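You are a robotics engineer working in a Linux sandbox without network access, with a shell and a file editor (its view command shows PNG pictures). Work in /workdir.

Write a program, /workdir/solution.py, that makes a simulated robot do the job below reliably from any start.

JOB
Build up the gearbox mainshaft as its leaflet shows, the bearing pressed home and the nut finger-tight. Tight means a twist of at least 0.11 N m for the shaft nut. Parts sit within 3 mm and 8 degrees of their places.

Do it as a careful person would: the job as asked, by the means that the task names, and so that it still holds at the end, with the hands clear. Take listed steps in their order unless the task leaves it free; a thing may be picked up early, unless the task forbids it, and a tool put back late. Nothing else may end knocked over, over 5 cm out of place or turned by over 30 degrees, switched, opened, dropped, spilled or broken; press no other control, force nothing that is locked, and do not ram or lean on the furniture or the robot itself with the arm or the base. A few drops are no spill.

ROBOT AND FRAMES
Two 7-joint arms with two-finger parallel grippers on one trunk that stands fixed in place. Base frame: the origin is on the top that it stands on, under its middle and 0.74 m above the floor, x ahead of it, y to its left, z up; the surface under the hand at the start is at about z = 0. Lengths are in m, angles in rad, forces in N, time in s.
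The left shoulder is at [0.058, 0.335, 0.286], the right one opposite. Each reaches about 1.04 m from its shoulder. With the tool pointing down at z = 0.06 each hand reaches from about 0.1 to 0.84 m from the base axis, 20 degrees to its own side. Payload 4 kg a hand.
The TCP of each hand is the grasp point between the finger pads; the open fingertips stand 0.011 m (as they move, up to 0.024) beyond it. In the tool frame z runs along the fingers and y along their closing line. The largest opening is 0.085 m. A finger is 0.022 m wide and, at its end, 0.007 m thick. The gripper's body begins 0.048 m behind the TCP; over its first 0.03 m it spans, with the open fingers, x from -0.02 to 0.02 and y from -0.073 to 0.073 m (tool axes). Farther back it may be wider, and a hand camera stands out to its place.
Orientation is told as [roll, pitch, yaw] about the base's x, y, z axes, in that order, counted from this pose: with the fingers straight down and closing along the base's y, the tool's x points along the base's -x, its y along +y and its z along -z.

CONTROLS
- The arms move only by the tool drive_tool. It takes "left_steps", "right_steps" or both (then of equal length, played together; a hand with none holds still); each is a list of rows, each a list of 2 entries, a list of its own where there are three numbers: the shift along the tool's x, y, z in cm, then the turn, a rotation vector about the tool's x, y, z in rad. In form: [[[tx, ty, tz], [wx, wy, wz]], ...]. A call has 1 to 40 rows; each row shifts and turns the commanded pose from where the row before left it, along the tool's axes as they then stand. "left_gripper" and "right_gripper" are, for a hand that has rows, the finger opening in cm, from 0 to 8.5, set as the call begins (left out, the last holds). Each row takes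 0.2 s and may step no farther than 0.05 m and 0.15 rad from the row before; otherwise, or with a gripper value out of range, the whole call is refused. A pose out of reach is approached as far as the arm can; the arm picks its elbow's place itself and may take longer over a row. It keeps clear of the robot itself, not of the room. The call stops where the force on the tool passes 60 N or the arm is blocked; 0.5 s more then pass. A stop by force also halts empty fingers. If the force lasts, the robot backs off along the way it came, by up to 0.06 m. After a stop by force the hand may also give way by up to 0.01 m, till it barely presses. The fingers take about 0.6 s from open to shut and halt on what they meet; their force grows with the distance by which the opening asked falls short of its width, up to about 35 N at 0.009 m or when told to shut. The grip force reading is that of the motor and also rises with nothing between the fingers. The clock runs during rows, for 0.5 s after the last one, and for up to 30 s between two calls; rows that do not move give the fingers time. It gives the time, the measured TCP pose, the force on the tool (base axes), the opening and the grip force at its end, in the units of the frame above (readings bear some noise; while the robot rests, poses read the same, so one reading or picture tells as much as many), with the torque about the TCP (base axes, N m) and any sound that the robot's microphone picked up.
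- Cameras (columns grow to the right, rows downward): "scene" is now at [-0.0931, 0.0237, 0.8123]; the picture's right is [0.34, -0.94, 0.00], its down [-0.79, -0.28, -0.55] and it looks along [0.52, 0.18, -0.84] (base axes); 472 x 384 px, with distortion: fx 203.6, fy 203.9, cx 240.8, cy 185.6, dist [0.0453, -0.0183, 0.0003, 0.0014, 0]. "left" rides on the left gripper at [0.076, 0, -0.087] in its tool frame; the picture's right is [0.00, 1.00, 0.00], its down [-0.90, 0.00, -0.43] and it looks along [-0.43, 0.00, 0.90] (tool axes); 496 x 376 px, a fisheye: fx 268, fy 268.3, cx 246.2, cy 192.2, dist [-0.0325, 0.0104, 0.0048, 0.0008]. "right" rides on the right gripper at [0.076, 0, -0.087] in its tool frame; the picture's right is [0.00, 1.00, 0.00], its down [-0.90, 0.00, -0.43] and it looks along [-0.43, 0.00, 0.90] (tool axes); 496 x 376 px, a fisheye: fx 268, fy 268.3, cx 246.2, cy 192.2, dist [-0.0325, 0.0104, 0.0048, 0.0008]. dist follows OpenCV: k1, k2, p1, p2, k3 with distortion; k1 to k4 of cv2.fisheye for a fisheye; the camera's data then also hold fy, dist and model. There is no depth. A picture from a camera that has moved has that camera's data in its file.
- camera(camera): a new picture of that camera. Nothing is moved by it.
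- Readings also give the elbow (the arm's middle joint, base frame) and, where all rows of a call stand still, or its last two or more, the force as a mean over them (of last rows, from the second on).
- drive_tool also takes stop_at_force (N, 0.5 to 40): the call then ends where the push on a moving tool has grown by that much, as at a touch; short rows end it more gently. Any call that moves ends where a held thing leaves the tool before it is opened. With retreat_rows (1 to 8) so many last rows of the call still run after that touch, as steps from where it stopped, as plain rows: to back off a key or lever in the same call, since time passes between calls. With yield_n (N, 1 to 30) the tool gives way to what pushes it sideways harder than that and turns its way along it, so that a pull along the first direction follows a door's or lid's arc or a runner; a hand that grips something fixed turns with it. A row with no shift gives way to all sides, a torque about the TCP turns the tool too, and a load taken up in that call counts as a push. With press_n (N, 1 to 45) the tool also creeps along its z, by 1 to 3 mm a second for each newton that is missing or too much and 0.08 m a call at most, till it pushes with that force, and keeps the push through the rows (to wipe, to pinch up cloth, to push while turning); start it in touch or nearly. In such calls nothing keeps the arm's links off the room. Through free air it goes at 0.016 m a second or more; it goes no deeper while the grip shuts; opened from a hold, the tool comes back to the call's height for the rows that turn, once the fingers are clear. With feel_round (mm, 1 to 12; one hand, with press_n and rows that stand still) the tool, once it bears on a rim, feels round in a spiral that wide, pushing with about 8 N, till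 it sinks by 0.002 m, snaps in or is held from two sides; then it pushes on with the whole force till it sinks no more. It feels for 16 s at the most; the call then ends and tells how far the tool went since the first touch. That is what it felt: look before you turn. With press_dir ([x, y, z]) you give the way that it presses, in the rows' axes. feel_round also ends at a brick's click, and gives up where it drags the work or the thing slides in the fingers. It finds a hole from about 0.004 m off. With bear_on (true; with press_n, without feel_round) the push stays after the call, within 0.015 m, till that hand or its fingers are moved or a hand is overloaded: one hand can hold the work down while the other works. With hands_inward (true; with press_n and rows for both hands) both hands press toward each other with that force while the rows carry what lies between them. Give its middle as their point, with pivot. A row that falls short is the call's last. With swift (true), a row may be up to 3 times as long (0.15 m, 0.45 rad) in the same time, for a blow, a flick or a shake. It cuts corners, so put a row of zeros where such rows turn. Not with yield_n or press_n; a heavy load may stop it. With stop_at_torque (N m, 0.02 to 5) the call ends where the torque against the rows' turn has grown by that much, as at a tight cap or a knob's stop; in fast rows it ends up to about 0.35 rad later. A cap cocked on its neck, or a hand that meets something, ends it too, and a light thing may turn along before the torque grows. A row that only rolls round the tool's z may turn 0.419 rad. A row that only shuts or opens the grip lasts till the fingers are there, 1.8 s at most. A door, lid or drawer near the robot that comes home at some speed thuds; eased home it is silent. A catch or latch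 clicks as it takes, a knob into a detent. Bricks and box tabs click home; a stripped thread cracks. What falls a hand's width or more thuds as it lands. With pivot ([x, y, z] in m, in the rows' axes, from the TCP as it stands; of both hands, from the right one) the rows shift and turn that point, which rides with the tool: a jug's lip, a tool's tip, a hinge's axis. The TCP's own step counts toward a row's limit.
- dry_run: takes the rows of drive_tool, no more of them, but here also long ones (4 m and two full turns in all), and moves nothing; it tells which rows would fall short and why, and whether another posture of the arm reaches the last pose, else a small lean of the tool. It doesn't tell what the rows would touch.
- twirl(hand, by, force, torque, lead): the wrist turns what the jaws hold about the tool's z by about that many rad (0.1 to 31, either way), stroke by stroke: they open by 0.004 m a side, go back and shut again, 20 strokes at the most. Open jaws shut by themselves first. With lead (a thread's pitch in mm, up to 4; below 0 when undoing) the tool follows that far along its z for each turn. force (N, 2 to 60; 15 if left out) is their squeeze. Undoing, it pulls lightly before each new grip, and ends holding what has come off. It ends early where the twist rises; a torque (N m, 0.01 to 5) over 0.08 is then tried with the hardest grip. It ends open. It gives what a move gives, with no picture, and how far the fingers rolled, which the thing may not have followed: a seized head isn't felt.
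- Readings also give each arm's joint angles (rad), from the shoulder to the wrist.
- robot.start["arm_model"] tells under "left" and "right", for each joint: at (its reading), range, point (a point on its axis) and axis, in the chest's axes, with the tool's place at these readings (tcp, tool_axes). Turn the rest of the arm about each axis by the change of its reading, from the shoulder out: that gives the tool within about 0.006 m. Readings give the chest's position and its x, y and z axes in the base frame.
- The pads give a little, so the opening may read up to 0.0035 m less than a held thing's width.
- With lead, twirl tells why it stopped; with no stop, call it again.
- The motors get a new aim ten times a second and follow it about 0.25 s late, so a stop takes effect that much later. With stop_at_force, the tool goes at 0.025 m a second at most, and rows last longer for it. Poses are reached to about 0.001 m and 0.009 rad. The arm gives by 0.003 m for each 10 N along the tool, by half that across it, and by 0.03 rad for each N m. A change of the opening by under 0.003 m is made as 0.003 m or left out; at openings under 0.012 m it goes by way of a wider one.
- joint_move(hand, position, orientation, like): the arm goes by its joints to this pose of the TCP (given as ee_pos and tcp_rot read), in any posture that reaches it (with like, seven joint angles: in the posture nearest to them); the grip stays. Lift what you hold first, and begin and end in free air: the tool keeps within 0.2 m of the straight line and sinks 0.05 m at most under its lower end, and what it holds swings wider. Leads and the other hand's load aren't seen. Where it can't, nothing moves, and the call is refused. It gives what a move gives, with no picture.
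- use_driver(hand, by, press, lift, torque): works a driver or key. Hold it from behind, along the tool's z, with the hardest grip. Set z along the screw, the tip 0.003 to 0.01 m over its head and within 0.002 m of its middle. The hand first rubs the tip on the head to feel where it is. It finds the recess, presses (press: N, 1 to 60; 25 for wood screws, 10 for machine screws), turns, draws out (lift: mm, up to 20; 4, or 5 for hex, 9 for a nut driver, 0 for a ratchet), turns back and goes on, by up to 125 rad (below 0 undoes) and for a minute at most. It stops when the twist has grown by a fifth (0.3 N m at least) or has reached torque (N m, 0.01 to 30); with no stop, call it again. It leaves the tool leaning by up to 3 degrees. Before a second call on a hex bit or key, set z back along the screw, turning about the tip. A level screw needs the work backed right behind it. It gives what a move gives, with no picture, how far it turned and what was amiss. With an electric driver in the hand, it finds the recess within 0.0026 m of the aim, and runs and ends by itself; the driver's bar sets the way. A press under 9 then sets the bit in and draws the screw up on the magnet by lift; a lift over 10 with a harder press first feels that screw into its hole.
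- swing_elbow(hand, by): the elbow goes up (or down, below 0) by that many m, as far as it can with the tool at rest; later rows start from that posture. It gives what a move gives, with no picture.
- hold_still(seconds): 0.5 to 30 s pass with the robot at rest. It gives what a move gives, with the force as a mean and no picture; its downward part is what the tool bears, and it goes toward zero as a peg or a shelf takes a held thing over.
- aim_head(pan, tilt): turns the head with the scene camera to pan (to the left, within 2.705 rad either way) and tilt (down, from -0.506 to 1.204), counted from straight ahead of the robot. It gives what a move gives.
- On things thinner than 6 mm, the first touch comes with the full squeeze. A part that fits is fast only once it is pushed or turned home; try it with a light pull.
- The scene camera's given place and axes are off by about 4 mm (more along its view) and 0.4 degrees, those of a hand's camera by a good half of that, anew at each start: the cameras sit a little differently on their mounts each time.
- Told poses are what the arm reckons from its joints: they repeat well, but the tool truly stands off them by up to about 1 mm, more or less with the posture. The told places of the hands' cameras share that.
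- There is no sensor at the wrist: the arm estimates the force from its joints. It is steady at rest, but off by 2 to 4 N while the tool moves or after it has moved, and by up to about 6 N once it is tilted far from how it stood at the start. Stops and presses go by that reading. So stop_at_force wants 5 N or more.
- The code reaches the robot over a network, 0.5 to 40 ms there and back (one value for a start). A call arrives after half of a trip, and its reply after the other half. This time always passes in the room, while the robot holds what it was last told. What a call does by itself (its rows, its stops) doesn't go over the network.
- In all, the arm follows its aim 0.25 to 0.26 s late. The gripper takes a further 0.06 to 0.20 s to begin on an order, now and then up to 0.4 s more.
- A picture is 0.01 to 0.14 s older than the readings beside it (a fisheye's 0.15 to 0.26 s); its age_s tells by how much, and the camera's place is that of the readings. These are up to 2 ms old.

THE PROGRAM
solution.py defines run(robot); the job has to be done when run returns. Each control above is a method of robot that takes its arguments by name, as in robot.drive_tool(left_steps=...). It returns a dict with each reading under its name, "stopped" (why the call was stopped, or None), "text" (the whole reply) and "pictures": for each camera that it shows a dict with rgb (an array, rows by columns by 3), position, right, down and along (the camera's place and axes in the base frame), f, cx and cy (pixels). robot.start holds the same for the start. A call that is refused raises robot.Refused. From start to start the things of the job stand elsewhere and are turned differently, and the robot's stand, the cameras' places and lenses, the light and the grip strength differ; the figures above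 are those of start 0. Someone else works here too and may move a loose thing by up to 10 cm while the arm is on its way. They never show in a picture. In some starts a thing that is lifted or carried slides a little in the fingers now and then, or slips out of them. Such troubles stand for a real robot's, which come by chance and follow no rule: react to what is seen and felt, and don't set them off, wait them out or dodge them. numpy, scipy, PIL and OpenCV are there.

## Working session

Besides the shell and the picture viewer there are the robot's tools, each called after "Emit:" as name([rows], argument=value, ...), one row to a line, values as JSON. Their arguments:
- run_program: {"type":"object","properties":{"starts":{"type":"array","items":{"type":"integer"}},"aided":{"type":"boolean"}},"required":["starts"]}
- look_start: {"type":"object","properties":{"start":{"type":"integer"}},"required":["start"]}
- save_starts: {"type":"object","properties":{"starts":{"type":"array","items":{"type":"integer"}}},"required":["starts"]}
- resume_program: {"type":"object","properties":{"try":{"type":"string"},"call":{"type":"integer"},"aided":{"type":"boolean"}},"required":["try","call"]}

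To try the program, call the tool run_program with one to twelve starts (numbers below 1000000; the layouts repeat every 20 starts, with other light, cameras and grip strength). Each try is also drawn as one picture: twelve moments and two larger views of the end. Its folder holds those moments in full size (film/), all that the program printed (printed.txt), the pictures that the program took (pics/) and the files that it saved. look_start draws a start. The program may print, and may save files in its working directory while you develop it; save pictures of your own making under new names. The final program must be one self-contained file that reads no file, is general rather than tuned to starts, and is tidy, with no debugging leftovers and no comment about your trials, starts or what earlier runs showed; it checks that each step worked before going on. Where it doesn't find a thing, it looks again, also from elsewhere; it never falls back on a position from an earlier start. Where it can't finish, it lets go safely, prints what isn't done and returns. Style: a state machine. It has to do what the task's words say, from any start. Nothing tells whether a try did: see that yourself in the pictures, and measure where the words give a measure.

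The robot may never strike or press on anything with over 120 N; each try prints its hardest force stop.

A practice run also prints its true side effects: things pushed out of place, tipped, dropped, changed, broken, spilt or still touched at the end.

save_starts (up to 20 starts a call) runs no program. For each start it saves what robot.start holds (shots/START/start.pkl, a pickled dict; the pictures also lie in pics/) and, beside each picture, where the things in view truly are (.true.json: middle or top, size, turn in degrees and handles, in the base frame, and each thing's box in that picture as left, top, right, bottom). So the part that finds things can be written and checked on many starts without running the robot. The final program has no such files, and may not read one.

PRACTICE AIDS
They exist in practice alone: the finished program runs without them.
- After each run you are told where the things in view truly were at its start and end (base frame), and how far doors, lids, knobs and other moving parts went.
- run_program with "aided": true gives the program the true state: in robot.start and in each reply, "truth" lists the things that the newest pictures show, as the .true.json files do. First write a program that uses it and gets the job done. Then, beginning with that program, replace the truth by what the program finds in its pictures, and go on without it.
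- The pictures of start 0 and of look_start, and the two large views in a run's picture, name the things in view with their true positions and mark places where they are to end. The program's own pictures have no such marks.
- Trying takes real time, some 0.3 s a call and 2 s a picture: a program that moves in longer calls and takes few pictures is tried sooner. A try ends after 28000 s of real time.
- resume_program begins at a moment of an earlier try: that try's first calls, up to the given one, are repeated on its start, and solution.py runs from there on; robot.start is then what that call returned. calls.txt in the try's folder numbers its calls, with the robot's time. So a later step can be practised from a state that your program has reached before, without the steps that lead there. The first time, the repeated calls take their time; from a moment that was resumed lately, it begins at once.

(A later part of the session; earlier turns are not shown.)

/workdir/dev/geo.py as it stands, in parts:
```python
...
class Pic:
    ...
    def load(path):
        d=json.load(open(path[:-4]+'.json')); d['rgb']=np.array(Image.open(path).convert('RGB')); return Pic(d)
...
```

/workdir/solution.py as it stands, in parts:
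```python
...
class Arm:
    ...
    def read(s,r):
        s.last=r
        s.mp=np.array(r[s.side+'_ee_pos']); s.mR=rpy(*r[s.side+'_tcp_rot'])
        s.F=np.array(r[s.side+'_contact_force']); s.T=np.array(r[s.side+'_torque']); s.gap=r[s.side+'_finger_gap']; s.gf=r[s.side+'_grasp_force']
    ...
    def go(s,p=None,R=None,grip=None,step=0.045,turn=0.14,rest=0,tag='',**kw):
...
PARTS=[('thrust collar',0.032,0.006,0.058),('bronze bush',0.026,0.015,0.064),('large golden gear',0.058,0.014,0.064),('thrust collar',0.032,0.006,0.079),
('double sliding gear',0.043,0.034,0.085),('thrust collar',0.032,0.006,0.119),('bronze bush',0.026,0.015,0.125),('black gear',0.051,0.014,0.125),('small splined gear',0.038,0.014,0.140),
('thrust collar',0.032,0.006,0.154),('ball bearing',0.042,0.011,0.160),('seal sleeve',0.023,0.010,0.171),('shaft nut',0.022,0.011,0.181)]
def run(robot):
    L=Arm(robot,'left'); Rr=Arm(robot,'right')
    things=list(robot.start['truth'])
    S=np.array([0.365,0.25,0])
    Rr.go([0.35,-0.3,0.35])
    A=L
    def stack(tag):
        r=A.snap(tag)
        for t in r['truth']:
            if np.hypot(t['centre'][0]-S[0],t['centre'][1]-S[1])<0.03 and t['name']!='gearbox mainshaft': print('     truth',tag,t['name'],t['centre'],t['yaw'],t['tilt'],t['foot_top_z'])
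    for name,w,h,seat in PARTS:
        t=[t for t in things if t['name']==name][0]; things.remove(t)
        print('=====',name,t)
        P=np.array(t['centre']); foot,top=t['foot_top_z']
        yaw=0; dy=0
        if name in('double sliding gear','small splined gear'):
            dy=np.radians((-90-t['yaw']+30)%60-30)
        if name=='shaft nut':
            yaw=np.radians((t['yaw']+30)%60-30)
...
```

```bash
cd /workdir; d=$(ls -d runs/* | tail -1); grep -v '^           t=' $d/printed.txt | cut -c1-230 | awk '/=====/{print;next} /truth/{a[n++]=$0; next} {if(n){print a[n-1]; n=0}; print}' | head -150
```

```text
===== thrust collar {'name': 'thrust collar', 'centre': [0.46, 0.485, 0.022], 'size': [0.032, 0.032, 0.006], 'yaw': -90.0, 'tilt': 0, 'foot_top_z': [0.019, 0.025]}
grip       t=8.1 p=[460.1 484.6  43.4] err=[ 0.1    -0.4    -0.3193] rerr=[0. 0. 0.] F=[-0.4 -0.9  0.1] T=[ 0.25 -0.14  0.11] gap=0.0318 gf=35.2  
down       t=16.5 p=[365.  249.8 152.5] err=[-0.1  0.2  0.5] rerr=[0.    0.    0.002] F=[ 0.4 -1.1  0.5] T=[0.45 0.02 0.24] gap=0.0318 gf=35.1  
   foot at 0.12778070352202928
open       t=18.0 p=[365.  249.8 152.4] err=[-0.1  0.2  0.4] rerr=[0.    0.    0.002] F=[ 0.4 -1.1  0.7] T=[0.46 0.02 0.24] gap=0.0437 gf=0.0  
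===== bronze bush {'name': 'bronze bush', 'centre': [0.522, 0.426, 0.008], 'size': [0.026, 0.026, 0.015], 'yaw': 58.0, 'tilt': 0, 'foot_top_z': [0.0, 0.015]}
     truth end thrust collar [0.365, 0.25, 0.061] -89.0 0 [0.058, 0.064]
grip       t=26.9 p=[522.6 425.4  27.2] err=[ 0.6    -0.6    -0.0018] rerr=[0.    0.    0.002] F=[-0.1 -1.   1.1] T=[ 0.25 -0.14  0.14] gap=0.0259 gf=34.7  
down       t=34.9 p=[365.9 249.5 151.1] err=[ 0.3  0.1 -0.9] rerr=[0.    0.    0.002] F=[ 1.2 -1.1  0.4] T=[0.36 0.26 0.18] gap=0.0259 gf=34.8  
   foot at 0.12389822066873683
open       t=36.4 p=[365.8 249.5 151.1] err=[ 0.2  0.1 -0.9] rerr=[0.    0.    0.002] F=[ 1.2 -1.2  0.6] T=[0.39 0.26 0.15] gap=0.0381 gf=0.1  
===== large golden gear {'name': 'large golden gear', 'centre': [0.368, 0.401, 0.019], 'size': [0.059, 0.057, 0.014], 'yaw': -160.0, 'tilt': 0, 'foot_top_z': [0.012, 0.026]}
     truth end bronze bush [0.365, 0.25, 0.072] 56.0 0 [0.064, 0.079]
grip       t=43.3 p=[368.2 400.9  32.8] err=[ 0.2    -0.1    -0.8008] rerr=[ 0.002 -0.002  0.002] F=[ 0.4 -0.3  2.3] T=[0.29 0.08 0.11] gap=0.0581 gf=34.8  
down       t=50.7 p=[365.3 249.8 149.8] err=[ 0.1 -0.1 -2.2] rerr=[0.002 0.    0.002] F=[ 0.6 -0.7 -0.2] T=[0.2  0.13 0.12] gap=0.0581 gf=34.2  
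   foot at 0.12819922481202436
open       t=52.2 p=[365.2 249.9 150.8] err=[ 0.   0.  -1.2] rerr=[0.002 0.    0.002] F=[-0.1 -0.9  1.4] T=[ 0.26 -0.01  0.03] gap=0.0703 gf=0.0  
===== thrust collar {'name': 'thrust collar', 'centre': [0.378, 0.475, 0.015], 'size': [0.032, 0.032, 0.006], 'yaw': -94.0, 'tilt': 0, 'foot_top_z': [0.012, 0.018]}
     truth end large golden gear [0.365, 0.25, 0.071] -157.0 0 [0.064, 0.078]
grip       t=59.3 p=[378.7 474.5  35.4] err=[ 0.7    -0.5    -1.3193] rerr=[-0.002 -0.     0.002] F=[ 0.4 -1.4  1.1] T=[0.31 0.02 0.13] gap=0.0318 gf=34.6  
down       t=67.0 p=[365.7 249.8 150.8] err=[ 0.   0.3 -1.2] rerr=[-0.002 -0.     0.002] F=[ 1.6 -0.3  1.5] T=[0.19 0.24 0.16] gap=0.0318 gf=34.9  
   foot at 0.12608070352202927
open       t=68.5 p=[366.  249.4 151.2] err=[ 0.3 -0.1 -0.8] rerr=[-0.002 -0.     0.002] F=[ 2.  -0.8  0.7] T=[0.26 0.3  0.12] gap=0.0448 gf=0.0  
===== double sliding gear {'name': 'double sliding gear', 'centre': [0.245, 0.312, 0.029], 'size': [0.05, 0.05, 0.034], 'yaw': 92.0, 'tilt': 0, 'foot_top_z': [0.012, 0.046]}
     truth end thrust collar [0.365, 0.251, 0.082] -103.0 0 [0.079, 0.085]
grip       t=75.5 p=[246.5 312.6 144.5] err=[ 1.5     0.6    88.1043] rerr=[-0.002  0.002  0.   ] F=[ 0.9 -1.   0.9] T=[0.34 0.18 0.19] gap=0.0 gf=25.7  
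down       t=83.8 p=[367.9 250.4 240.9] err=[ 1.4 -0.2 88.9] rerr=[-0.0018  0.0061 -0.0021] F=[-0.1 -0.2  0.7] T=[0.16 0.08 0.13] gap=0.0 gf=25.8  
   foot at 0.19650432002447255
open       t=85.8 p=[368.  250.4 241. ] err=[ 1.5 -0.2 89. ] rerr=[-0.0018  0.0061 -0.0021] F=[-0.1 -0.1  0.6] T=[0.14 0.07 0.12] gap=0.0555 gf=0.0  
===== thrust collar {'name': 'thrust collar', 'centre': [0.445, 0.163, 0.015], 'size': [0.032, 0.032, 0.006], 'yaw': -79.0, 'tilt': 0, 'foot_top_z': [0.012, 0.018]}
     truth end thrust collar [0.365, 0.251, 0.082] -103.0 0 [0.079, 0.085]
grip       t=92.4 p=[446.4 162.9 125.6] err=[ 1.4    -0.1    88.8807] rerr=[0.    0.002 0.   ] F=[ 1.1  0.9 -0.6] T=[-0.04  0.21 -0.01] gap=0.0 gf=25.8  
down       t=99.6 p=[367.6 250.3 241.2] err=[ 1.2  0.4 89.2] rerr=[-0.002  0.002  0.   ] F=[0.  1.3 0.8] T=[-0.03  0.03  0.18] gap=0.0 gf=26.9  
   foot at 0.21648070352202928
open       t=101.3 p=[367.6 250.3 241.1] err=[ 1.2  0.4 89.1] rerr=[-0.002  0.002  0.   ] F=[0.1 1.2 1. ] T=[-0.01  0.03  0.19] gap=0.044 gf=0.1  
===== bronze bush {'name': 'bronze bush', 'centre': [0.377, -0.068, 0.008], 'size': [0.026, 0.026, 0.015], 'yaw': 41.0, 'tilt': 0, 'foot_top_z': [0.0, 0.015]}
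     truth end thrust collar [0.365, 0.251, 0.082] -103.0 0 [0.079, 0.085]
grip       t=108.8 p=[375.4  -2.2 115.5] err=[-1.6    65.8    88.2982] rerr=[ 0.     0.002 -0.008] F=[-1.  -0.8  0.2] T=[ 0.29 -0.25  0.22] gap=0.0 gf=19.3  
down       t=117.5 p=[364.  381.8 241.8] err=[ 0.6    66.     89.0982] rerr=[ 0.     0.002 -0.008] F=[ 0.5 -0.8 -1.1] T=[0.31 0.15 0.2 ] gap=0.0 gf=19.6  
   foot at 0.21459822066873682
open       t=119.2 p=[364.  381.9 241.8] err=[ 0.6    66.1    89.0982] rerr=[ 0.     0.    -0.008] F=[ 0.5 -0.7 -1.1] T=[0.3  0.17 0.2 ] gap=0.0381 gf=0.0  
===== black gear {'name': 'black gear', 'centre': [0.381, 0.065, 0.019], 'size': [0.052, 0.05, 0.014], 'yaw': -11.0, 'tilt': 0, 'foot_top_z': [0.012, 0.026]}
     truth end thrust collar [0.365, 0.251, 0.082] -103.0 0 [0.079, 0.085]
grip       t=127.9 p=[380.2 130.8 125.1] err=[-0.8    65.8    90.0445] rerr=[-0.005 -0.004 -0.007] F=[ 1.7 -0.3 -2. ] T=[0.2  0.2  0.17] gap=0.0 gf=28.6  
down       t=135.6 p=[364.6 382.1 241.9] err=[ 0.4 66.3 89.9] rerr=[-0.005 -0.003 -0.007] F=[-0.7 -1.   0.3] T=[ 0.16 -0.05 -0.01] gap=0.0 gf=28.1  
   foot at 0.21884446305992183
open       t=137.4 p=[364.6 382.  241.9] err=[ 0.4 66.2 89.9] rerr=[-0.005 -0.003 -0.007] F=[-0.7 -1.   0.4] T=[ 0.15 -0.07  0.  ] gap=0.0629 gf=0.1  
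===== small splined gear {'name': 'small splined gear', 'centre': [0.454, 0.229, 0.019], 'size': [0.038, 0.038, 0.014], 'yaw': -95.0, 'tilt': 0, 'foot_top_z': [0.012, 0.026]}
     truth end thrust collar [0.365, 0.251, 0.082] -103.0 0 [0.079, 0.085]
grip       t=144.0 p=[453.5 294.5 127.1] err=[-0.5    65.5    90.0306] rerr=[-0.003  0.    -0.005] F=[0.8 0.3 1.7] T=[0.06 0.16 0.05] gap=0.0 gf=25.4  
down       t=151.1 p=[364.8 381.3 254.3] err=[ 0.3    65.8    88.7306] rerr=[-0.0001  0.001  -0.0073] F=[ 1.2 -0.8  2.1] T=[0.41 0.12 0.25] gap=0.0 gf=25.2  
   foot at 0.22923058925319795
open       t=152.8 p=[364.8 381.3 254.3] err=[ 0.3    65.8    88.7306] rerr=[ 0.0018  0.0022 -0.0073] F=[ 1.2 -0.7  2. ] T=[0.4  0.14 0.24] gap=0.0503 gf=0.2  
===== thrust collar {'name': 'thrust collar', 'centre': [0.459, 0.014, 0.022], 'size': [0.032, 0.032, 0.006], 'yaw': -94.0, 'tilt': 0, 'foot_top_z': [0.019, 0.025]}
     truth end thrust collar [0.365, 0.251, 0.082] -103.0 0 [0.079, 0.085]
grip       t=161.6 p=[458.3  79.1 132.8] err=[-0.7    65.1    89.0807] rerr=[-0.004  0.001 -0.002] F=[-0.6 -0.2  0.8] T=[0.23 0.   0.21] gap=0.0 gf=26.8  
down       t=168.3 p=[365.3 380.9 268.5] err=[ 1.     65.8    89.2807] rerr=[-0.002  0.001 -0.002] F=[ 2.5 -0.7  0.1] T=[0.15 0.38 0.15] gap=0.0 gf=27.6  
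   foot at 0.2437807035220293
open       t=170.0 p=[365.3 380.9 268.5] err=[ 1.     65.8    89.2807] rerr=[-0.002  0.001 -0.002] F=[ 2.6 -0.7  0.2] T=[0.16 0.41 0.16] gap=0.0444 gf=0.0  
===== ball bearing {'name': 'ball bearing', 'centre': [0.25, 0.152, 0.018], 'size': [0.042, 0.042, 0.011], 'yaw': -57.0, 'tilt': 0, 'foot_top_z': [0.012, 0.023]}
     truth end thrust collar [0.365, 0.251, 0.082] -103.0 0 [0.079, 0.085]
grip       t=177.2 p=[249.5 217.6 124.7] err=[-0.5    65.6    89.1597] rerr=[ 0.002 -0.    -0.002] F=[-0.8  0.7  0.2] T=[ 0.29 -0.1   0.17] gap=0.0 gf=26.6  
down       t=182.9 p=[364.9 381.3 272.7] err=[ 0.4    65.7    88.6597] rerr=[-0.002  0.002 -0.002] F=[ 0.8 -1.1 -0.5] T=[0.33 0.18 0.11] gap=0.0 gf=26.0  
   foot at 0.24915973964125215
open       t=184.8 p=[364.9 381.2 272.7] err=[ 0.4    65.6    88.6597] rerr=[-0.002  0.002 -0.002] F=[ 0.9 -1.1 -0.5] T=[0.34 0.19 0.1 ] gap=0.054 gf=0.1  
===== seal sleeve {'name': 'seal sleeve', 'centre': [0.217, 0.224, 0.017], 'size': [0.023, 0.023, 0.01], 'yaw': 89.0, 'tilt': 0, 'foot_top_z': [0.012, 0.022]}
     truth end thrust collar [0.365, 0.251, 0.082] -103.0 0 [0.079, 0.085]
grip       t=194.3 p=[217.3 289.5 192.2] err=[  0.3     65.5    154.8184] rerr=[-0.002  0.    -0.002] F=[ 1.  -0.5 -0.2] T=[0.37 0.08 0.16] gap=0.0 gf=27.4  
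down       t=199.5 p=[366.6 380.9 350.7] err=[  1.3     65.4    153.8184] rerr=[-0.004  0.002 -0.002] F=[ 2.6 -0.6 -1.1] T=[0.24 0.3  0.07] gap=0.0 gf=27.8  
   foot at 0.32531835405027626
open       t=201.2 p=[366.6 380.9 350.7] err=[  1.3     65.4    153.8184] rerr=[-0.004  0.002 -0.002] F=[ 2.5 -0.7 -1.1] T=[0.24 0.31 0.06] gap=0.0348 gf=0.1  
===== shaft nut {'name': 'shaft nut', 'centre': [0.274, 0.221, 0.018], 'size': [0.025, 0.022, 0.011], 'yaw': 153.0, 'tilt': 0, 'foot_top_z': [0.012, 0.023]}
     truth end thrust collar [0.365, 0.251, 0.082] -103.0 0 [0.079, 0.085]
grip       t=208.0 p=[274.1 286.4 192.2] err=[  0.1     65.4    154.7674] rerr=[-0.0054 -0.0017 -0.0058] F=[-0.8 -1.8  0.2] T=[ 0.33 -0.09  0.06] gap=0.0 gf=28.6  
down       t=212.6 p=[365.8 380.9 361. ] err=[  0.7     65.5    154.0674] rerr=[-0.0054 -0.0017 -0.0048] F=[-0.7  1.4  0. ] T=[ 0.13 -0.08  0.08] gap=0.0 gf=28.5  
   foot at 0.3355673853166451
open       t=214.3 p=[365.8 380.9 361. ] err=[  0.7     65.5    154.0674] rerr=[-0.0054 -0.0017 -0.0048] F=[-0.7  1.4  0.1] T=[ 0.15 -0.07  0.09] gap=0.034 gf=0.1  
```

```bash
cd /workdir; sed -n 40,52p runs/006_start0/calls.txt; grep -n "t=7[0-5]" runs/006_start0/printed.txt | cut -c1-700
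python3 - <<'E'
s=open('solution.py').read()
s=s.replace("""    things=list(robot.start['truth'])
""","""    things=[{'name':n,'centre':c,'yaw':y,'foot_top_z':f} for n,c,y,f in [('double sliding gear',[0.245, 0.312, 0.029],92,[0.012,0.046]),('thrust collar',[0.445, 0.163, 0.015],0,[.012,.018]),('bronze bush',[0.377, -0.068, 0.008],0,[0,.015]),('black gear',[0.381, 0.065, 0.019],0,[.012,.026]),('small splined gear',[0.454, 0.229, 0.019],-95,[.012,.026]),('thrust collar',[0.459, 0.014, 0.022],0,[.019,.025]),('seal sleeve',[0.217, 0.224, 0.017],0,[.012,.022]),('ball bearing',[0.25, 0.152, 0.018],0,[.012,.023]),('shaft nut',[0.274, 0.221, 0.018],153,[.012,.023])]]
""")
s=s.replace("""    Rr.go([0.35,-0.3,0.35])
    A=L
""","""    L.go([0.35,0.62,0.35])
    A=Rr; A.go([0.3,0.1,0.27])
""").replace("in PARTS:","in PARTS[4:]:").replace("0.26]","0.245]")
open('solution.py','w').write(s)
E
cat > dev/pr.sh <<'E'
#!/bin/bash
d=$(ls -d /workdir/runs/* | tail -1); grep -v '^           t=' $d/printed.txt | cut -c1-${1:-260} | awk '/=====/{if(n){print a[n-1]; n=0};print;next} /  truth/{a[n++]=$0; next} {if(n){print a[n-1]; n=0}; print} END{if(n)print a[n-1]}'
E
chmod +x dev/pr.sh
```

```text
40 62.7 s drive_tool
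41 62.7 s camera
42 67.0 s drive_tool
43 68.5 s drive_tool
44 69.7 s drive_tool
45 69.7 s camera
46 71.0 s drive_tool
47 72.9 s drive_tool
48 73.6 s drive_tool
49 75.5 s drive_tool
50 77.0 s drive_tool
51 78.5 s drive_tool
52 78.5 s camera
57:           t=71.0 p=[244.4 311.4 259. ] err=[-0.6 -0.6 -1. ] rerr=[-0.005 -0.009  0.002] F=[ 0.4 -0.6 -0.2] T=[ 0.41  0.   -0.01] gap=0.0596 gf=0.1  
58:           t=72.9 p=[245.6 312.2 145.5] err=[ 0.6     0.2    59.1043] rerr=[-0.002  0.002  0.002] F=[-1.4 -1.1  1.8] T=[ 0.37 -0.1   0.13] gap=0.0596 gf=0.1  ['left hand out of reach, approached as far as the arm can: row 3 (row 3: joint 4 at its end (1 is at the shoulder); short by 0.017 m and 0.0 rad)']
59:           t=73.6 p=[245.6 312.1 144.4] err=[ 0.6     0.1    88.0043] rerr=[-0.002  0.002  0.   ] F=[ 0.4 -1.4  1.5] T=[0.52 0.16 0.19] gap=0.0596 gf=0.1  ['left hand out of reach, approached as far as the arm can: row 1 (row 1: joint 4 at its end (1 is at the shoulder); short by 0.014 m and 0.0 rad)']
60:grip       t=75.5 p=[246.5 312.6 144.5] err=[ 1.5     0.6    88.1043] rerr=[-0.002  0.002  0.   ] F=[ 0.9 -1.   0.9] T=[0.34 0.18 0.19] gap=0.0 gf=25.7  
```

Emit:
resume_program(try="006_start0", call=45, aided=true)

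```text
start 0: the program ran to its end; ended at 216 s after 107 calls; force stops 0; side effects: ms nut is still touched; picture: runs/007_start0/film.png
truly, at the start (base frame, m): thrust collar middle [0.46, 0.485, 0.022], turned -90.0 degrees; bronze bush middle [0.522, 0.426, 0.008], turned 58.0 degrees; large golden gear middle [0.368, 0.401, 0.019], turned -160.0 degrees; thrust collar middle [0.378, 0.475, 0.015], turned -94.0 degrees; double sliding gear middle [0.245, 0.312, 0.029], turned 92.0 degrees; thrust collar middle [0.445, 0.163, 0.015], turned -79.0 degrees; bronze bush middle [0.377, -0.068, 0.008], turned 41.0 degrees; black gear middle [0.381, 0.065, 0.019], turned -11.0 degrees; small splined gear middle [0.454, 0.229, 0.019], turned -95.0 degrees; thrust collar middle [0.459, 0.014, 0.022], turned -94.0 degrees; seal sleeve middle [0.217, 0.224, 0.017], turned 89.0 degrees; ball bearing middle [0.25, 0.152, 0.018], turned -57.0 degrees; shaft nut middle [0.274, 0.221, 0.018], turned 153.0 degrees; spark plug middle [0.487, 0.592, 0.048], turned -90.0 degrees; burnt armature middle [0.44, -0.104, 0.06], turned -90.0 degrees; dowel pin middle [0.487, 0.63, 0.021], turned -90.0 degrees
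truly, at the end (base frame, m): large golden gear middle [0.365, 0.25, 0.071], turned -156.0 degrees; thrust collar middle [0.365, 0.25, 0.082], turned -106.0 degrees; double sliding gear middle [0.245, 0.312, 0.029], turned 92.0 degrees; thrust collar middle [0.365, 0.251, 0.088], turned -74.0 degrees; bronze bush middle [0.365, 0.25, 0.098], turned 50.0 degrees; black gear middle [0.371, 0.171, 0.019], turned 1.0 degrees; small splined gear middle [0.365, 0.25, 0.113], turned -90.0 degrees; thrust collar middle [0.365, 0.25, 0.123], turned -90.0 degrees; seal sleeve middle [0.333, 0.229, 0.035], turned 26.0 degrees; ball bearing middle [0.365, 0.25, 0.168], turned -46.0 degrees; shaft nut middle [0.37, 0.248, 0.202], turned 152.0 degrees; gearbox mainshaft middle [0.365, 0.25, 0.104], turned -90.0 degrees; mainshaft leaflet middle [0.66, 0.243, 0.133], turned -91.0 degrees; spark plug middle [0.487, 0.592, 0.048], turned -90.0 degrees; cam carrier middle [0.355, 0.638, 0.009], turned -90.0 degrees; cam carrier middle [0.355, 0.69, 0.009], turned -90.0 degrees
 0.25, 0.071] -156.0 0 [0.064, 0.078]
     truth end thrust collar [0.365, 0.25, 0.082] -106.0 0 [0.079, 0.085]
     truth end thrust collar [0.365, 0.251, 0.088] -74.0 0 [0.085, 0.091]
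     truth end bronze bush [0.365, 0.25, 0.098] 50.0 0 [0.091, 0.106]
     truth end small splined gear [0.365, 0.25, 0.113] -90.0 0 [0.106, 0.12]
     truth end thrust collar [0.365, 0.25, 0.123] -90.0 0 [0.12, 0.126]
     truth end ball bearing [0.365, 0.25, 0.168] -46.0 0 [0.163, 0.174]
===== shaft nut {'name': 'shaft nut', 'centre': [0.274, 0.221, 0.018], 'yaw': 153, 'foot_top_z': [0.012, 0.023]}
           t=207.1 p=[278.7 218.5 240.9] err=[ 4.7 -2.5 -4.1] rerr=[ 0.0003 -0.0103 -0.0087] F=[ 0.3  0.1 -0.1] T=[ 0.06 -0.11  0.05] gap=0.0381 gf=0.0  
           t=208.4 p=[279.5 219.7  62.7] err=[ 5.5    -1.3    -4.7326] rerr=[-0.0014 -0.0071 -0.0068] F=[-0.4 -0.5  2.1] T=[ 0.15 -0.15 -0.09] gap=0.0377 gf=0.0  
           t=209.5 p=[279.6 219.1  34.8] err=[ 5.6    -1.9    -2.6326] rerr=[-0.0005 -0.0054 -0.0058] F=[-0.3  0.9  4.7] T=[-0.12 -0.05 -0.19] gap=0.0381 gf=0.5  
grip       t=211.4 p=[279.5 219.4  36.3] err=[ 5.5    -1.6    -1.1326] rerr=[-0.0009 -0.0018 -0.0038] F=[-0.9 -1.   8.7] T=[-0.11 -0.01 -0.19] gap=0.0218 gf=34.9  
           t=212.9 p=[278.1 218.9 239.6] err=[ 4.1 -2.1 -5.4] rerr=[-0.0018 -0.0036 -0.0058] F=[-0.4  2.  -0.5] T=[-0.17 -0.31 -0.14] gap=0.0218 gf=35.0  
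           t=214.3 p=[375.4 245.5 220.8] err=[ 4.9    -2.9    -4.6326] rerr=[-0.     -0.0045 -0.0058] F=[-0.5  0.6  1.3] T=[-0.07 -0.27 -0.06] gap=0.0218 gf=35.5  
down       t=215.6 p=[375.5 245.6 219.9] err=[ 5.     -2.8    12.9674] rerr=[-0.     -0.0045 -0.0058] F=[-0.1  0.2  0.9] T=[ 0.03 -0.25 -0.02] gap=0.0218 gf=35.1 stopped in row 4 (right hand): the force on the tool changed 
   foot at 0.19446738531664515
     truth stopped bronze bush [0.365, 0.25, 0.071] 56.0 0 [0.064, 0.079]
     truth stopped large golden gear [0.365, 0.25, 0.071] -156.0 0 [0.064, 0.078]
     truth stopped thrust collar [0.365, 0.25, 0.082] -106.0 0 [0.079, 0.085]
     truth stopped thrust collar [0.365, 0.251, 0.088] -74.0 0 [0.085, 0.091]
     truth stopped bronze bush [0.365, 0.25, 0.098] 50.0 0 [0.091, 0.106]
     truth stopped small splined gear [0.365, 0.25, 0.113] -90.0 0 [0.106, 0.12]
     truth stopped thrust collar [0.365, 0.25, 0.123] -90.0 0 [0.12, 0.126]
     truth stopped ball bearing [0.365, 0.25, 0.168] -46.0 0 [0.163, 0.174]
     truth stopped shaft nut [0.37, 0.248, 0.202] 152.0 0 [0.196, 0.207]
```

```bash
cd /workdir; dev/pr.sh 400
```

```text
===== double sliding gear {'name': 'double sliding gear', 'centre': [0.245, 0.312, 0.029], 'yaw': 92, 'foot_top_z': [0.012, 0.046]}
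grip       t=81.2 p=[245.9 304.3 232.5] err=[  0.9     -7.7    176.1043] rerr=[ 0.002 -0.002  0.   ] F=[-1.   0.6  1. ] T=[ 0.14 -0.18 -0.16] gap=0.0 gf=28.0  
down       t=86.3 p=[366.3 234.  213. ] err=[ 0.4 -8.3 61. ] rerr=[ 0.      0.     -0.0011] F=[-1.1  0.3  1.7] T=[-0.16 -0.29  0.01] gap=0.0 gf=28.3 stopped in row 12 (right hand): the force on the tool change 
   foot at 0.1686043200244725
     truth stopped thrust collar [0.365, 0.251, 0.082] -103.0 0 [0.079, 0.085]
press      t=89.0 p=[366.3 234.  213. ] err=[0. 0. 0.] rerr=[ 0.0089 -0.0033  0.    ] F=[-2.7 -2.7 10.8] T=[-0.08 -0.26  0.01] gap=0.0 gf=28.2  
   foot at 0.1686043200244725
open       t=91.3 p=[366.2 234.2 212.9] err=[-0.1  0.2 -0.1] rerr=[-0.002   0.0011  0.001 ] F=[ 0.3  0.3 -0.9] T=[ 0.03  0.05 -0.05] gap=0.0548 gf=0.0  
     truth end thrust collar [0.365, 0.25, 0.082] -106.0 0 [0.079, 0.085]
===== thrust collar {'name': 'thrust collar', 'centre': [0.445, 0.163, 0.015], 'yaw': 0, 'foot_top_z': [0.012, 0.018]}
grip       t=97.8 p=[445.5 164.7  35.6] err=[ 0.5     1.7    -1.1193] rerr=[ 0.    -0.002  0.004] F=[-0.7  2.4  5.3] T=[ 0.13 -0.42 -0.04] gap=0.0311 gf=34.5  
down       t=104.9 p=[365.1 251.2 147.9] err=[-0.4 -0.5 -4.1] rerr=[-0.012  0.002  0.002] F=[-0.7 -2.6  4.7] T=[-0.06 -0.25 -0.04] gap=0.0307 gf=35.3  
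   foot at 0.12318070352202928
open       t=106.9 p=[365.  251.2 147.9] err=[-0.5 -0.5 -4.1] rerr=[-0.01   0.002  0.004] F=[-0.5  0.7  2.4] T=[-0.04 -0.2   0.  ] gap=0.044 gf=0.1  
     truth end thrust collar [0.365, 0.25, 0.088] -74.0 0 [0.085, 0.091]
===== bronze bush {'name': 'bronze bush', 'centre': [0.377, -0.068, 0.008], 'yaw': 0, 'foot_top_z': [0, 0.015]}
grip       t=114.5 p=[377.  -69.1  24. ] err=[ 0.     -1.1    -3.2018] rerr=[-0.007  0.002  0.005] F=[-0.2  1.8  3.4] T=[-0.13 -0.24  0.06] gap=0.0255 gf=34.9  
down       t=122.7 p=[365.1 249.5 148.2] err=[ 0.1     0.6    -4.5018] rerr=[-0.004  0.001  0.002] F=[0.9 3.6 2.7] T=[ 0.11 -0.17 -0.2 ] gap=0.0255 gf=34.6  
   foot at 0.12099822066873682
open       t=124.2 p=[364.6 248.4 148. ] err=[-0.4    -0.5    -4.7018] rerr=[-0.005  0.003  0.002] F=[2.3 2.9 3.7] T=[-0.11 -0.04 -0.2 ] gap=0.0385 gf=0.1  
     truth end bronze bush [0.365, 0.25, 0.099] 50.0 0 [0.091, 0.106]
===== black gear {'name': 'black gear', 'centre': [0.381, 0.065, 0.019], 'yaw': 0, 'foot_top_z': [0.012, 0.026]}
grip       t=131.1 p=[380.7  64.5  32.8] err=[-0.3    -0.5    -2.2555] rerr=[-0.003 -0.     0.005] F=[-2.7  2.4  4.5] T=[-0.18 -0.31 -0.14] gap=0.0514 gf=34.5  
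down       t=135.6 p=[363.8 247.6 220.1] err=[-0.9 -1.9 68.1] rerr=[ 0.002 -0.001 -0.002] F=[0.1 0.7 1.8] T=[ 0.13 -0.14 -0.11] gap=0.0 gf=23.0 stopped in row 3 (right hand): the force on the tool changed 
   foot at 0.1970444630599218
     truth stopped bronze bush [0.365, 0.25, 0.099] 49.0 0 [0.091, 0.106]
press      t=138.3 p=[363.8 247.5 220. ] err=[ 0.  -0.1 -0.1] rerr=[ 0.005 -0.002 -0.   ] F=[-0.9 -1.2 10.5] T=[ 0.09 -0.14 -0.13] gap=0.0 gf=24.4  
   foot at 0.1969444630599218
open       t=140.6 p=[363.8 247.2 219.6] err=[ 0.  -0.3 -0.4] rerr=[-0.002 -0.    -0.   ] F=[0.  1.1 1.3] T=[ 0.08 -0.13 -0.2 ] gap=0.0633 gf=0.1  
     truth end bronze bush [0.365, 0.25, 0.099] 49.0 0 [0.091, 0.106]
===== small splined gear {'name': 'small splined gear', 'centre': [0.454, 0.229, 0.019], 'yaw': -95, 'foot_top_z': [0.012, 0.026]}
grip       t=147.3 p=[454.  228.7  34.9] err=[ 0.     -0.3    -2.1694] rerr=[0.    0.    0.004] F=[-1.2 -1.5  6.4] T=[ 0.17 -0.24  0.09] gap=0.0374 gf=34.2  
down       t=154.3 p=[364.9 250.1 157.5] err=[-0.1     0.4    -8.0694] rerr=[-0.0094  0.0042 -0.0012] F=[0.  1.4 0.2] T=[-0.04 -0.2  -0.13] gap=0.0374 gf=35.0  
   foot at 0.13243058925319792
open       t=155.8 p=[364.9 250.2 158.3] err=[-0.1     0.5    -7.2694] rerr=[-0.0094  0.0042 -0.0012] F=[-0.1  0.1  1.1] T=[ 0.04 -0.17 -0.08] gap=0.0503 gf=0.0  
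     truth end small splined gear [0.364, 0.25, 0.113] -91.0 0 [0.106, 0.12]
===== thrust collar {'name': 'thrust collar', 'centre': [0.459, 0.014, 0.022], 'yaw': 0, 'foot_top_z': [0.019, 0.025]}
grip       t=162.6 p=[458.5  13.8  38.3] err=[-0.5    -0.2    -5.4193] rerr=[-0.002  0.002  0.003] F=[-0.1  3.3  1.6] T=[ 0.12 -0.27  0.09] gap=0.0318 gf=34.6  
down       t=169.0 p=[363.4 249.9 172.2] err=[-1.1     0.1    -7.0193] rerr=[-0.005  0.005  0.002] F=[-0.9  4.  -0.3] T=[ 0.14 -0.2   0.04] gap=0.0318 gf=35.0  
   foot at 0.14748070352202927
open       t=170.7 p=[363.7 249.6 172. ] err=[-0.8    -0.2    -7.2193] rerr=[-0.005  0.005  0.002] F=[-0.3  1.   0.2] T=[ 0.22 -0.2   0.1 ] gap=0.0444 gf=0.1  
     truth end thrust collar [0.365, 0.25, 0.123] -90.0 0 [0.12, 0.126]
===== ball bearing {'name': 'ball bearing', 'centre': [0.25, 0.152, 0.018], 'yaw': 0, 'foot_top_z': [0.012, 0.023]}
grip       t=177.5 p=[249.1 152.4  34.3] err=[-0.9     0.4    -1.2403] rerr=[ 0.    -0.002  0.003] F=[-1.5  1.   9.3] T=[-0.11 -0.23 -0.08] gap=0.0422 gf=34.3  
down       t=183.2 p=[363.5 250.6 185. ] err=[-0.6     0.2     0.9597] rerr=[-0.005  0.006  0.003] F=[ 0.6 -0.4  2.4] T=[ 0.17  0.1  -0.08] gap=0.0422 gf=34.9 stopped in row 10 (right hand): the force on the tool change 
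   foot at 0.16145973964125215
     truth stopped ball bearing [0.365, 0.25, 0.168] -57.0 0 [0.163, 0.174]
press      t=185.9 p=[365.2 250.5 162.8] err=[  1.7  -0.1 -22.2] rerr=[ 0.011 -0.009 -0.005] F=[ 0.1 -3.9 18.9] T=[-0.04 -0.17 -0.1 ] gap=0.0407 gf=31.3  
   foot at 0.13925973964125216
open       t=187.8 p=[365.1 250.4 162.7] err=[-0.1 -0.1 -0.1] rerr=[-0.002  0.    -0.   ] F=[0.8 0.2 1.1] T=[ 0.   -0.12 -0.12] gap=0.0544 gf=0.0  
     truth end ball bearing [0.365, 0.25, 0.168] -46.0 0 [0.163, 0.174]
===== seal sleeve {'name': 'seal sleeve', 'centre': [0.217, 0.224, 0.017], 'yaw': 0, 'foot_top_z': [0.012, 0.022]}
grip       t=194.8 p=[214.2 226.6  36. ] err=[-2.8     2.6    -1.3816] rerr=[0.002 0.    0.002] F=[-1.2  2.2 16.8] T=[-0.12 -0.44 -0.01] gap=0.0229 gf=34.3  
down       t=199.3 p=[353.2 255.4 206.6] err=[-9.      2.8     9.7184] rerr=[-0.0051  0.021   0.0111] F=[-5.5  1.2  0.2] T=[-0.15  0.1  -0.05] gap=0.0229 gf=34.6 stopped in row 5 (right hand): the force on the tool changed 
   foot at 0.18121835405027625
     truth stopped ball bearing [0.37, 0.25, 0.17] -46.0 2 [0.163, 0.176]
press      t=202.0 p=[351.6 257.  201.8] err=[-1.6  1.6 -4.8] rerr=[ 0.003  -0.004  -0.0001] F=[-7.8  0.7  7.6] T=[-0.25 -0.08  0.03] gap=0.0229 gf=34.3  
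   foot at 0.17641835405027625
open       t=204.8 p=[348.6 257.  201. ] err=[-3.   0.  -0.8] rerr=[-0.0031  0.008  -0.0009] F=[0.  1.2 1. ] T=[-0.21 -0.05 -0.03] gap=0.0348 gf=0.1  ['heard: thud']
     truth end ball bearing [0.365, 0.25, 0.168] -46.0 0 [0.163, 0.174]
===== shaft nut {'name': 'shaft nut', 'centre': [0.274, 0.221, 0.018], 'yaw': 153, 'foot_top_z': [0.012, 0.023]}
grip       t=211.4 p=[279.5 219.4  36.3] err=[ 5.5    -1.6    -1.1326] rerr=[-0.0009 -0.0018 -0.0038] F=[-0.9 -1.   8.7] T=[-0.11 -0.01 -0.19] gap=0.0218 gf=34.9  
down       t=215.6 p=[375.5 245.6 219.9] err=[ 5.     -2.8    12.9674] rerr=[-0.     -0.0045 -0.0058] F=[-0.1  0.2  0.9] T=[ 0.03 -0.25 -0.02] gap=0.0218 gf=35.1 stopped in row 4 (right hand): the force on the tool changed 
   foot at 0.19446738531664515
     truth stopped shaft nut [0.37, 0.248, 0.202] 152.0 0 [0.196, 0.207]
```

```bash
cd /workdir; cat > dev/p0_head.py <<'E'
"""Builds up the gearbox mainshaft as its leaflet shows."""
import cv2
import numpy as np
from scipy.spatial.transform import Rotation

UP = np.array([0.0, 0.0, 1.0])
STILL = [[0.0, 0.0, 0.0], [0.0, 0.0, 0.0]]
HAND_CAMERA = np.array([0.076, 0.0, -0.087])
WRIST_TO_TCP = 0.309


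def unit(v):
    return v / np.linalg.norm(v)


def wrap(angle, period=2 * np.pi):
    return (angle + period / 2) % period - period / 2


def rotation(vector):
    return Rotation.from_rotvec(vector).as_matrix()


def rotation_vector(matrix):
    return Rotation.from_matrix(matrix).as_rotvec()


def swing(start, end):
    """The shortest rotation vector that takes one direction to another."""
    axis = np.cross(start, end)
    size = np.linalg.norm(axis)
    return axis * np.arctan2(size, start @ end) / max(size, 1e-12)


def tool_axes(heading, tilt=0.0):
    """Fingers down, camera toward heading; tilt swings the fingers to the camera's side."""
    return rotation(UP * heading) @ np.diag([1.0, -1.0, -1.0]) @ rotation([0.0, tilt, 0.0])


def split_axes(axes):
    """The heading of a tool's camera, and the swing of its fingers from straight down."""
    lean = swing(-UP, axes[:, 2])
    x = rotation(-lean) @ axes[:, 0]
    return np.arctan2(x[1], x[0]), lean


def fingertip(opening):
    """How far the fingertips stand beyond the TCP."""
    return np.sqrt(0.0567 ** 2 - (opening / 2 - 0.0055) ** 2) - 0.0323


E
cat > dev/p3_arm.py <<'E'
class Arm:
    """One arm: keeps track of its commanded pose and turns poses into rows."""

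    def __init__(self, robot, side):
        self.robot, self.side = robot, side
        model = robot.start["arm_model"][side] if "arm_model" in robot.start else MODEL[side]
        self.shoulder = np.array(model["point"][1]) + robot.start["chest position"]
        self.roll_sense = np.sign(model["axis"][6][2])
        self.read(robot.start)
        self.aim, self.aim_axes = self.position, self.axes

    def read(self, reply):
        self.reply = reply
        self.position = np.array(reply[self.side + "_ee_pos"])
        turn = Rotation.from_euler("xyz", reply[self.side + "_tcp_rot"]).as_matrix()
        self.axes = turn @ np.diag([-1.0, 1.0, -1.0])
        self.force = np.array(reply[self.side + "_contact_force"])
        self.opening = reply[self.side + "_finger_gap"]
        self.roll = self.roll_sense * reply[self.side + "_joint angles"][6]

    def polar(self, position, axes):
        """Bearing, distance and height of the wrist from the shoulder."""
        wrist = position - WRIST_TO_TCP * axes[:, 2] - self.shoulder
        return np.array([np.arctan2(wrist[1], wrist[0]), np.hypot(wrist[0], wrist[1]), wrist[2]])

    def roll_at(self, position, axes):
        return wrap(split_axes(axes)[0] - self.polar(position, axes)[0])

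    def reaches(self, position, axes):
        _, out, height = self.polar(position, axes)
        return (0.258 < np.hypot(out, height) < 0.715 and out > 0.17
                and abs(self.roll_at(position, axes)) < 2.6)

    def line(self, position, axes=None, step=0.04, start=None):
        """Poses along a straight line."""
        origin, origin_axes = start or (self.aim, self.aim_axes)
        turn = rotation_vector(axes @ origin_axes.T) if axes is not None else np.zeros(3)
        count = int(max(np.linalg.norm(position - origin) / step, np.linalg.norm(turn) / 0.13)) + 1
        return [(origin + s * (position - origin), rotation(s * turn) @ origin_axes)
                for s in np.arange(1, count + 1) / count]

    def arc(self, position, axes, start=None):
        """Poses along a way round the shoulder on which the wrist does not wind up."""
        ends = []
        for p, a in (start or (self.aim, self.aim_axes), (position, axes)):
            ends.append(np.r_[self.polar(p, a)[:2], p[2], self.roll_at(p, a), split_axes(a)[1]])
        if start is None:
            ends[0][3] = self.roll + wrap(ends[0][3] - self.roll)
        for count in range(1, 80):
            poses = []
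            for s in np.arange(count + 1) / count:
                bearing, out, height, roll, *lean = ends[0] + s * (ends[1] - ends[0])
                a = rotation(lean) @ tool_axes(bearing + roll)
                p = self.shoulder + out * np.array([np.cos(bearing), np.sin(bearing), 0.0]) + WRIST_TO_TCP * a[:, 2]
                poses.append((np.r_[p[:2], height], a))
            if all(np.linalg.norm(q - p) < 0.045 and np.trace(a.T @ b) > 1 + 2 * np.cos(0.14)
                   for (p, a), (q, b) in zip(poses, poses[1:])):
                break
        return poses[1:]

    def route(self, position, axes, height, start=None):
        """Poses that go up to a height, across, and down."""
        origin, origin_axes = start or (self.aim, self.aim_axes)
        first, last = (np.r_[p[:2], max(p[2], height)] for p in (origin, position))
        across = self.arc(last, axes, start=(first, origin_axes))
        return (self.line(first, start=(origin, origin_axes)) + across
                + self.line(position, start=(last, axes)))

    def rows(self, poses):
        rows, (position, axes) = [], (self.aim, self.aim_axes)
        for p, a in poses:
            rows.append([(100 * axes.T @ (p - position)).tolist(), rotation_vector(axes.T @ a).tolist()])
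            position, axes = p, a
        return rows

    def drive(self, poses, opening=None, rest=0, **options):
        """Plays the poses; returns whether the last one was reached."""
        poses = list(poses) or [(self.aim, self.aim_axes)]
        poses += poses[-1:] * rest
        if opening is not None:
            options[self.side + "_gripper"] = 100 * float(np.clip(opening, 0.0, 0.085))
        for first in range(0, len(poses), 40):
            batch, origin = poses[first:first + 40], self.aim
            self.read(self.robot.drive_tool(**{self.side + "_steps": self.rows(batch)}, **options))
            self.aim, self.aim_axes = batch[-1]
            if "press_n" in options:
                self.aim = self.aim + self.axes[:, 2] * (self.axes[:, 2] @ (self.position - self.aim))
            elif self.reply["stopped"] and "stop_at_force" in options and "row's line" in self.reply["text"]:
                way = unit(self.aim - origin + 1e-9)
                self.aim = origin + way * (way @ (self.position - origin))
                return False
            elif self.reply["stopped"] or "out of reach" in self.reply["text"]:
                self.aim, self.aim_axes = self.position, self.axes
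                return False
        return True

    def trim(self, gain=0.5):
        """In free air: lets the remembered commanded pose follow the measured one."""
        self.aim = self.aim + gain * (self.position - self.aim)
        self.aim_axes = rotation(gain * rotation_vector(self.axes @ self.aim_axes.T)) @ self.aim_axes

    def move(self, position, axes=None, step=0.04, **options):
        return self.drive(self.line(position, axes, step), **options)

    def grip(self, opening):
        self.drive([], opening=opening, rest=1)


E
python3 - <<'E'
import pickle
d=pickle.load(open('/workdir/shots/0/start.pkl','rb'))
open('/workdir/dev/dbg.py','w').write('''import pickle, json, time
np.set_printoptions(precision=4,suppress=True,linewidth=200)
MODEL=%r
LOG=[]
def show(s,tag=''):
    r=s.reply
    known=('t:','left_','right_','chest','head','left joints','right joints')
    extra=[l for l in r['text'].split('\\n') if not l.startswith(known) and l!=r['stopped']]
    print(f"{tag:10s} {s.side[0]} t={r['t']} p={s.position*1000} err={np.round((s.position-s.aim)*1000,1)} rerr={rotation_vector(s.axes@s.aim_axes.T).round(3)} F={s.force} Tz={r[s.side+'_torque'][2]} gap={s.opening} roll={s.roll:.2f}",(r['stopped'] or '')[:200],extra or '')
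def dump(): pickle.dump(LOG,open('log.pkl','wb'))
''' % d['arm_model'])
E
cat > dev/t_mech.py <<'E'
PARTS=[('thrust collar',0.032,0.006,0.058),('bronze bush',0.026,0.015,0.064),('large golden gear',0.058,0.014,0.064),('thrust collar',0.032,0.006,0.079),
('double sliding gear',0.043,0.034,0.085),('thrust collar',0.032,0.006,0.119),('bronze bush',0.026,0.015,0.125),('black gear',0.051,0.014,0.125),('small splined gear',0.038,0.014,0.140),
('thrust collar',0.032,0.006,0.154),('ball bearing',0.042,0.011,0.160),('seal sleeve',0.023,0.010,0.171),('shaft nut',0.022,0.011,0.181)]
S=np.array([0.365,0.0,0])
def truth(robot,A):
    return robot.camera(camera='scene')['truth']
def stack(robot,A,tag,n=1):
    r=robot.camera(camera=A.side); LOG.append((tag,A.reply,r))
    L=[t for t in r['truth'] if np.hypot(t['centre'][0]-S[0],t['centre'][1]-S[1])<0.03]
    for t in sorted(L,key=lambda t:t['foot_top_z'][0])[-n:]+[t for t in L if t['name']=='gearbox mainshaft']: print('     true',tag,t['name'],t['centre'],t['yaw'],t['tilt'],t['foot_top_z'])
PARK={'left':(np.array([0.30,0.58,0.33]),tool_axes(2.2)),'right':(np.array([0.32,-0.42,0.33]),tool_axes(1.2))}
def run(robot):
    L=Arm(robot,'left'); Rr=Arm(robot,'right')
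    for A in (L,Rr):
        A.drive(A.arc(*PARK[A.side])); show(A,'park')
    cur=L
    for name,w,h,seat in PARTS:
      while True:
        t=[t for t in truth(robot,L) if t['name']==name and np.hypot(t['centre'][0]-S[0],t['centre'][1]-S[1])>0.03][0]
        print('=====',name,t['centre'],t['yaw'],t['tilt'])
        P=np.array(t['centre']); foot,top=t['foot_top_z']
        A=L if P[1]>0.0 else Rr
        if A is not cur: cur.drive(cur.route(*PARK[cur.side],0.26)); cur=A
        hd=-np.pi/2 if A is Rr else np.pi/2
        if P[0]<0.2: hd=0
        if P[0]>0.45: hd=np.pi*0.75*(1 if A is Rr else -1)
        hp=0.0
        if name in('double sliding gear','small splined gear'):
            hp=wrap(hd+np.radians(-90-t['yaw']),np.pi/3)
        if name=='shaft nut':
            hd+=wrap(np.radians(t['yaw'])-hd,np.pi/3)
        R=tool_axes(hd)
        depth=min(h-0.001,0.012)
        off=fingertip(w)-depth+h     # TCP above foot
        A.drive(A.route(np.r_[P[:2],foot+off+0.04],R,0.26),opening=w+0.016); show(A,'hover'); A.trim()
        A.move(np.r_[P[:2],foot+off],step=0.015)
        A.grip(0); show(A,'grip')
        rel=A.axes.T@(np.r_[P[:2],foot]-A.position); rel[1]=0
        R=tool_axes(hp)
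        at=lambda z,dx=0,dy=0: S+[dx,dy,z]-R@rel
        A.drive(A.route(at(0.202),R,0.26)); show(A,'over'); A.trim()
        stack(robot,A,'over')
        if A.opening>0.01: break
      if name=='shaft nut': break
      zend=max(seat+0.0005,0.152-rel[2])
      if seat!=0.079 and seat!=0.119 and (seat,h)!=(0.125,0.015) and seat!=0.154:
        for dx,dy,da in [(0.001,0,0),(0.002,0,0),(0.003,0,0),(0,0.0015,0)]+([(0,0,4),(0,0,8),(0,0,14)] if 'sliding' in name or 'splined' in name else []):
          if 'gear' in name and h==0.014 and w>0.05: break
          A.move(at(0.202,dx,dy),tool_axes(hp+np.radians(da)))
          A.move(at(max(zend,0.150),dx,dy),step=0.004,stop_at_force=6); show(A,f'try{dx*1000},{dy*1000},{da}'); print('   foot at',A.position[2]-rel[2])
          stack(robot,A,'try')
          A.move(at(0.202,dx,dy),step=0.01)
          if A.opening<0.01: return dump()
      A.move(at(0.202),R)
      A.move(at(zend),step=0.004,stop_at_force=6); show(A,'down'); print('   foot at',A.position[2]-rel[2])
      A.grip(w+0.012); show(A,'open')
      if name=='ball bearing':
          A.move(S+[0,0,0.205]); A.grip(0.019)
          A.move(S+[0,0,0.19],step=0.002,stop_at_force=6); show(A,'touch')
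          for f in (10,20,30,40):
              A.drive([],rest=8,press_n=f); show(A,f'press{f}'); stack(robot,A,'press')
      A.move(S+[0,0,0.26]); stack(robot,A,'end')
    dump()
E
cat dev/p0_head.py dev/p3_arm.py dev/dbg.py dev/t_mech.py > solution.py
```

```text
(no output)
```

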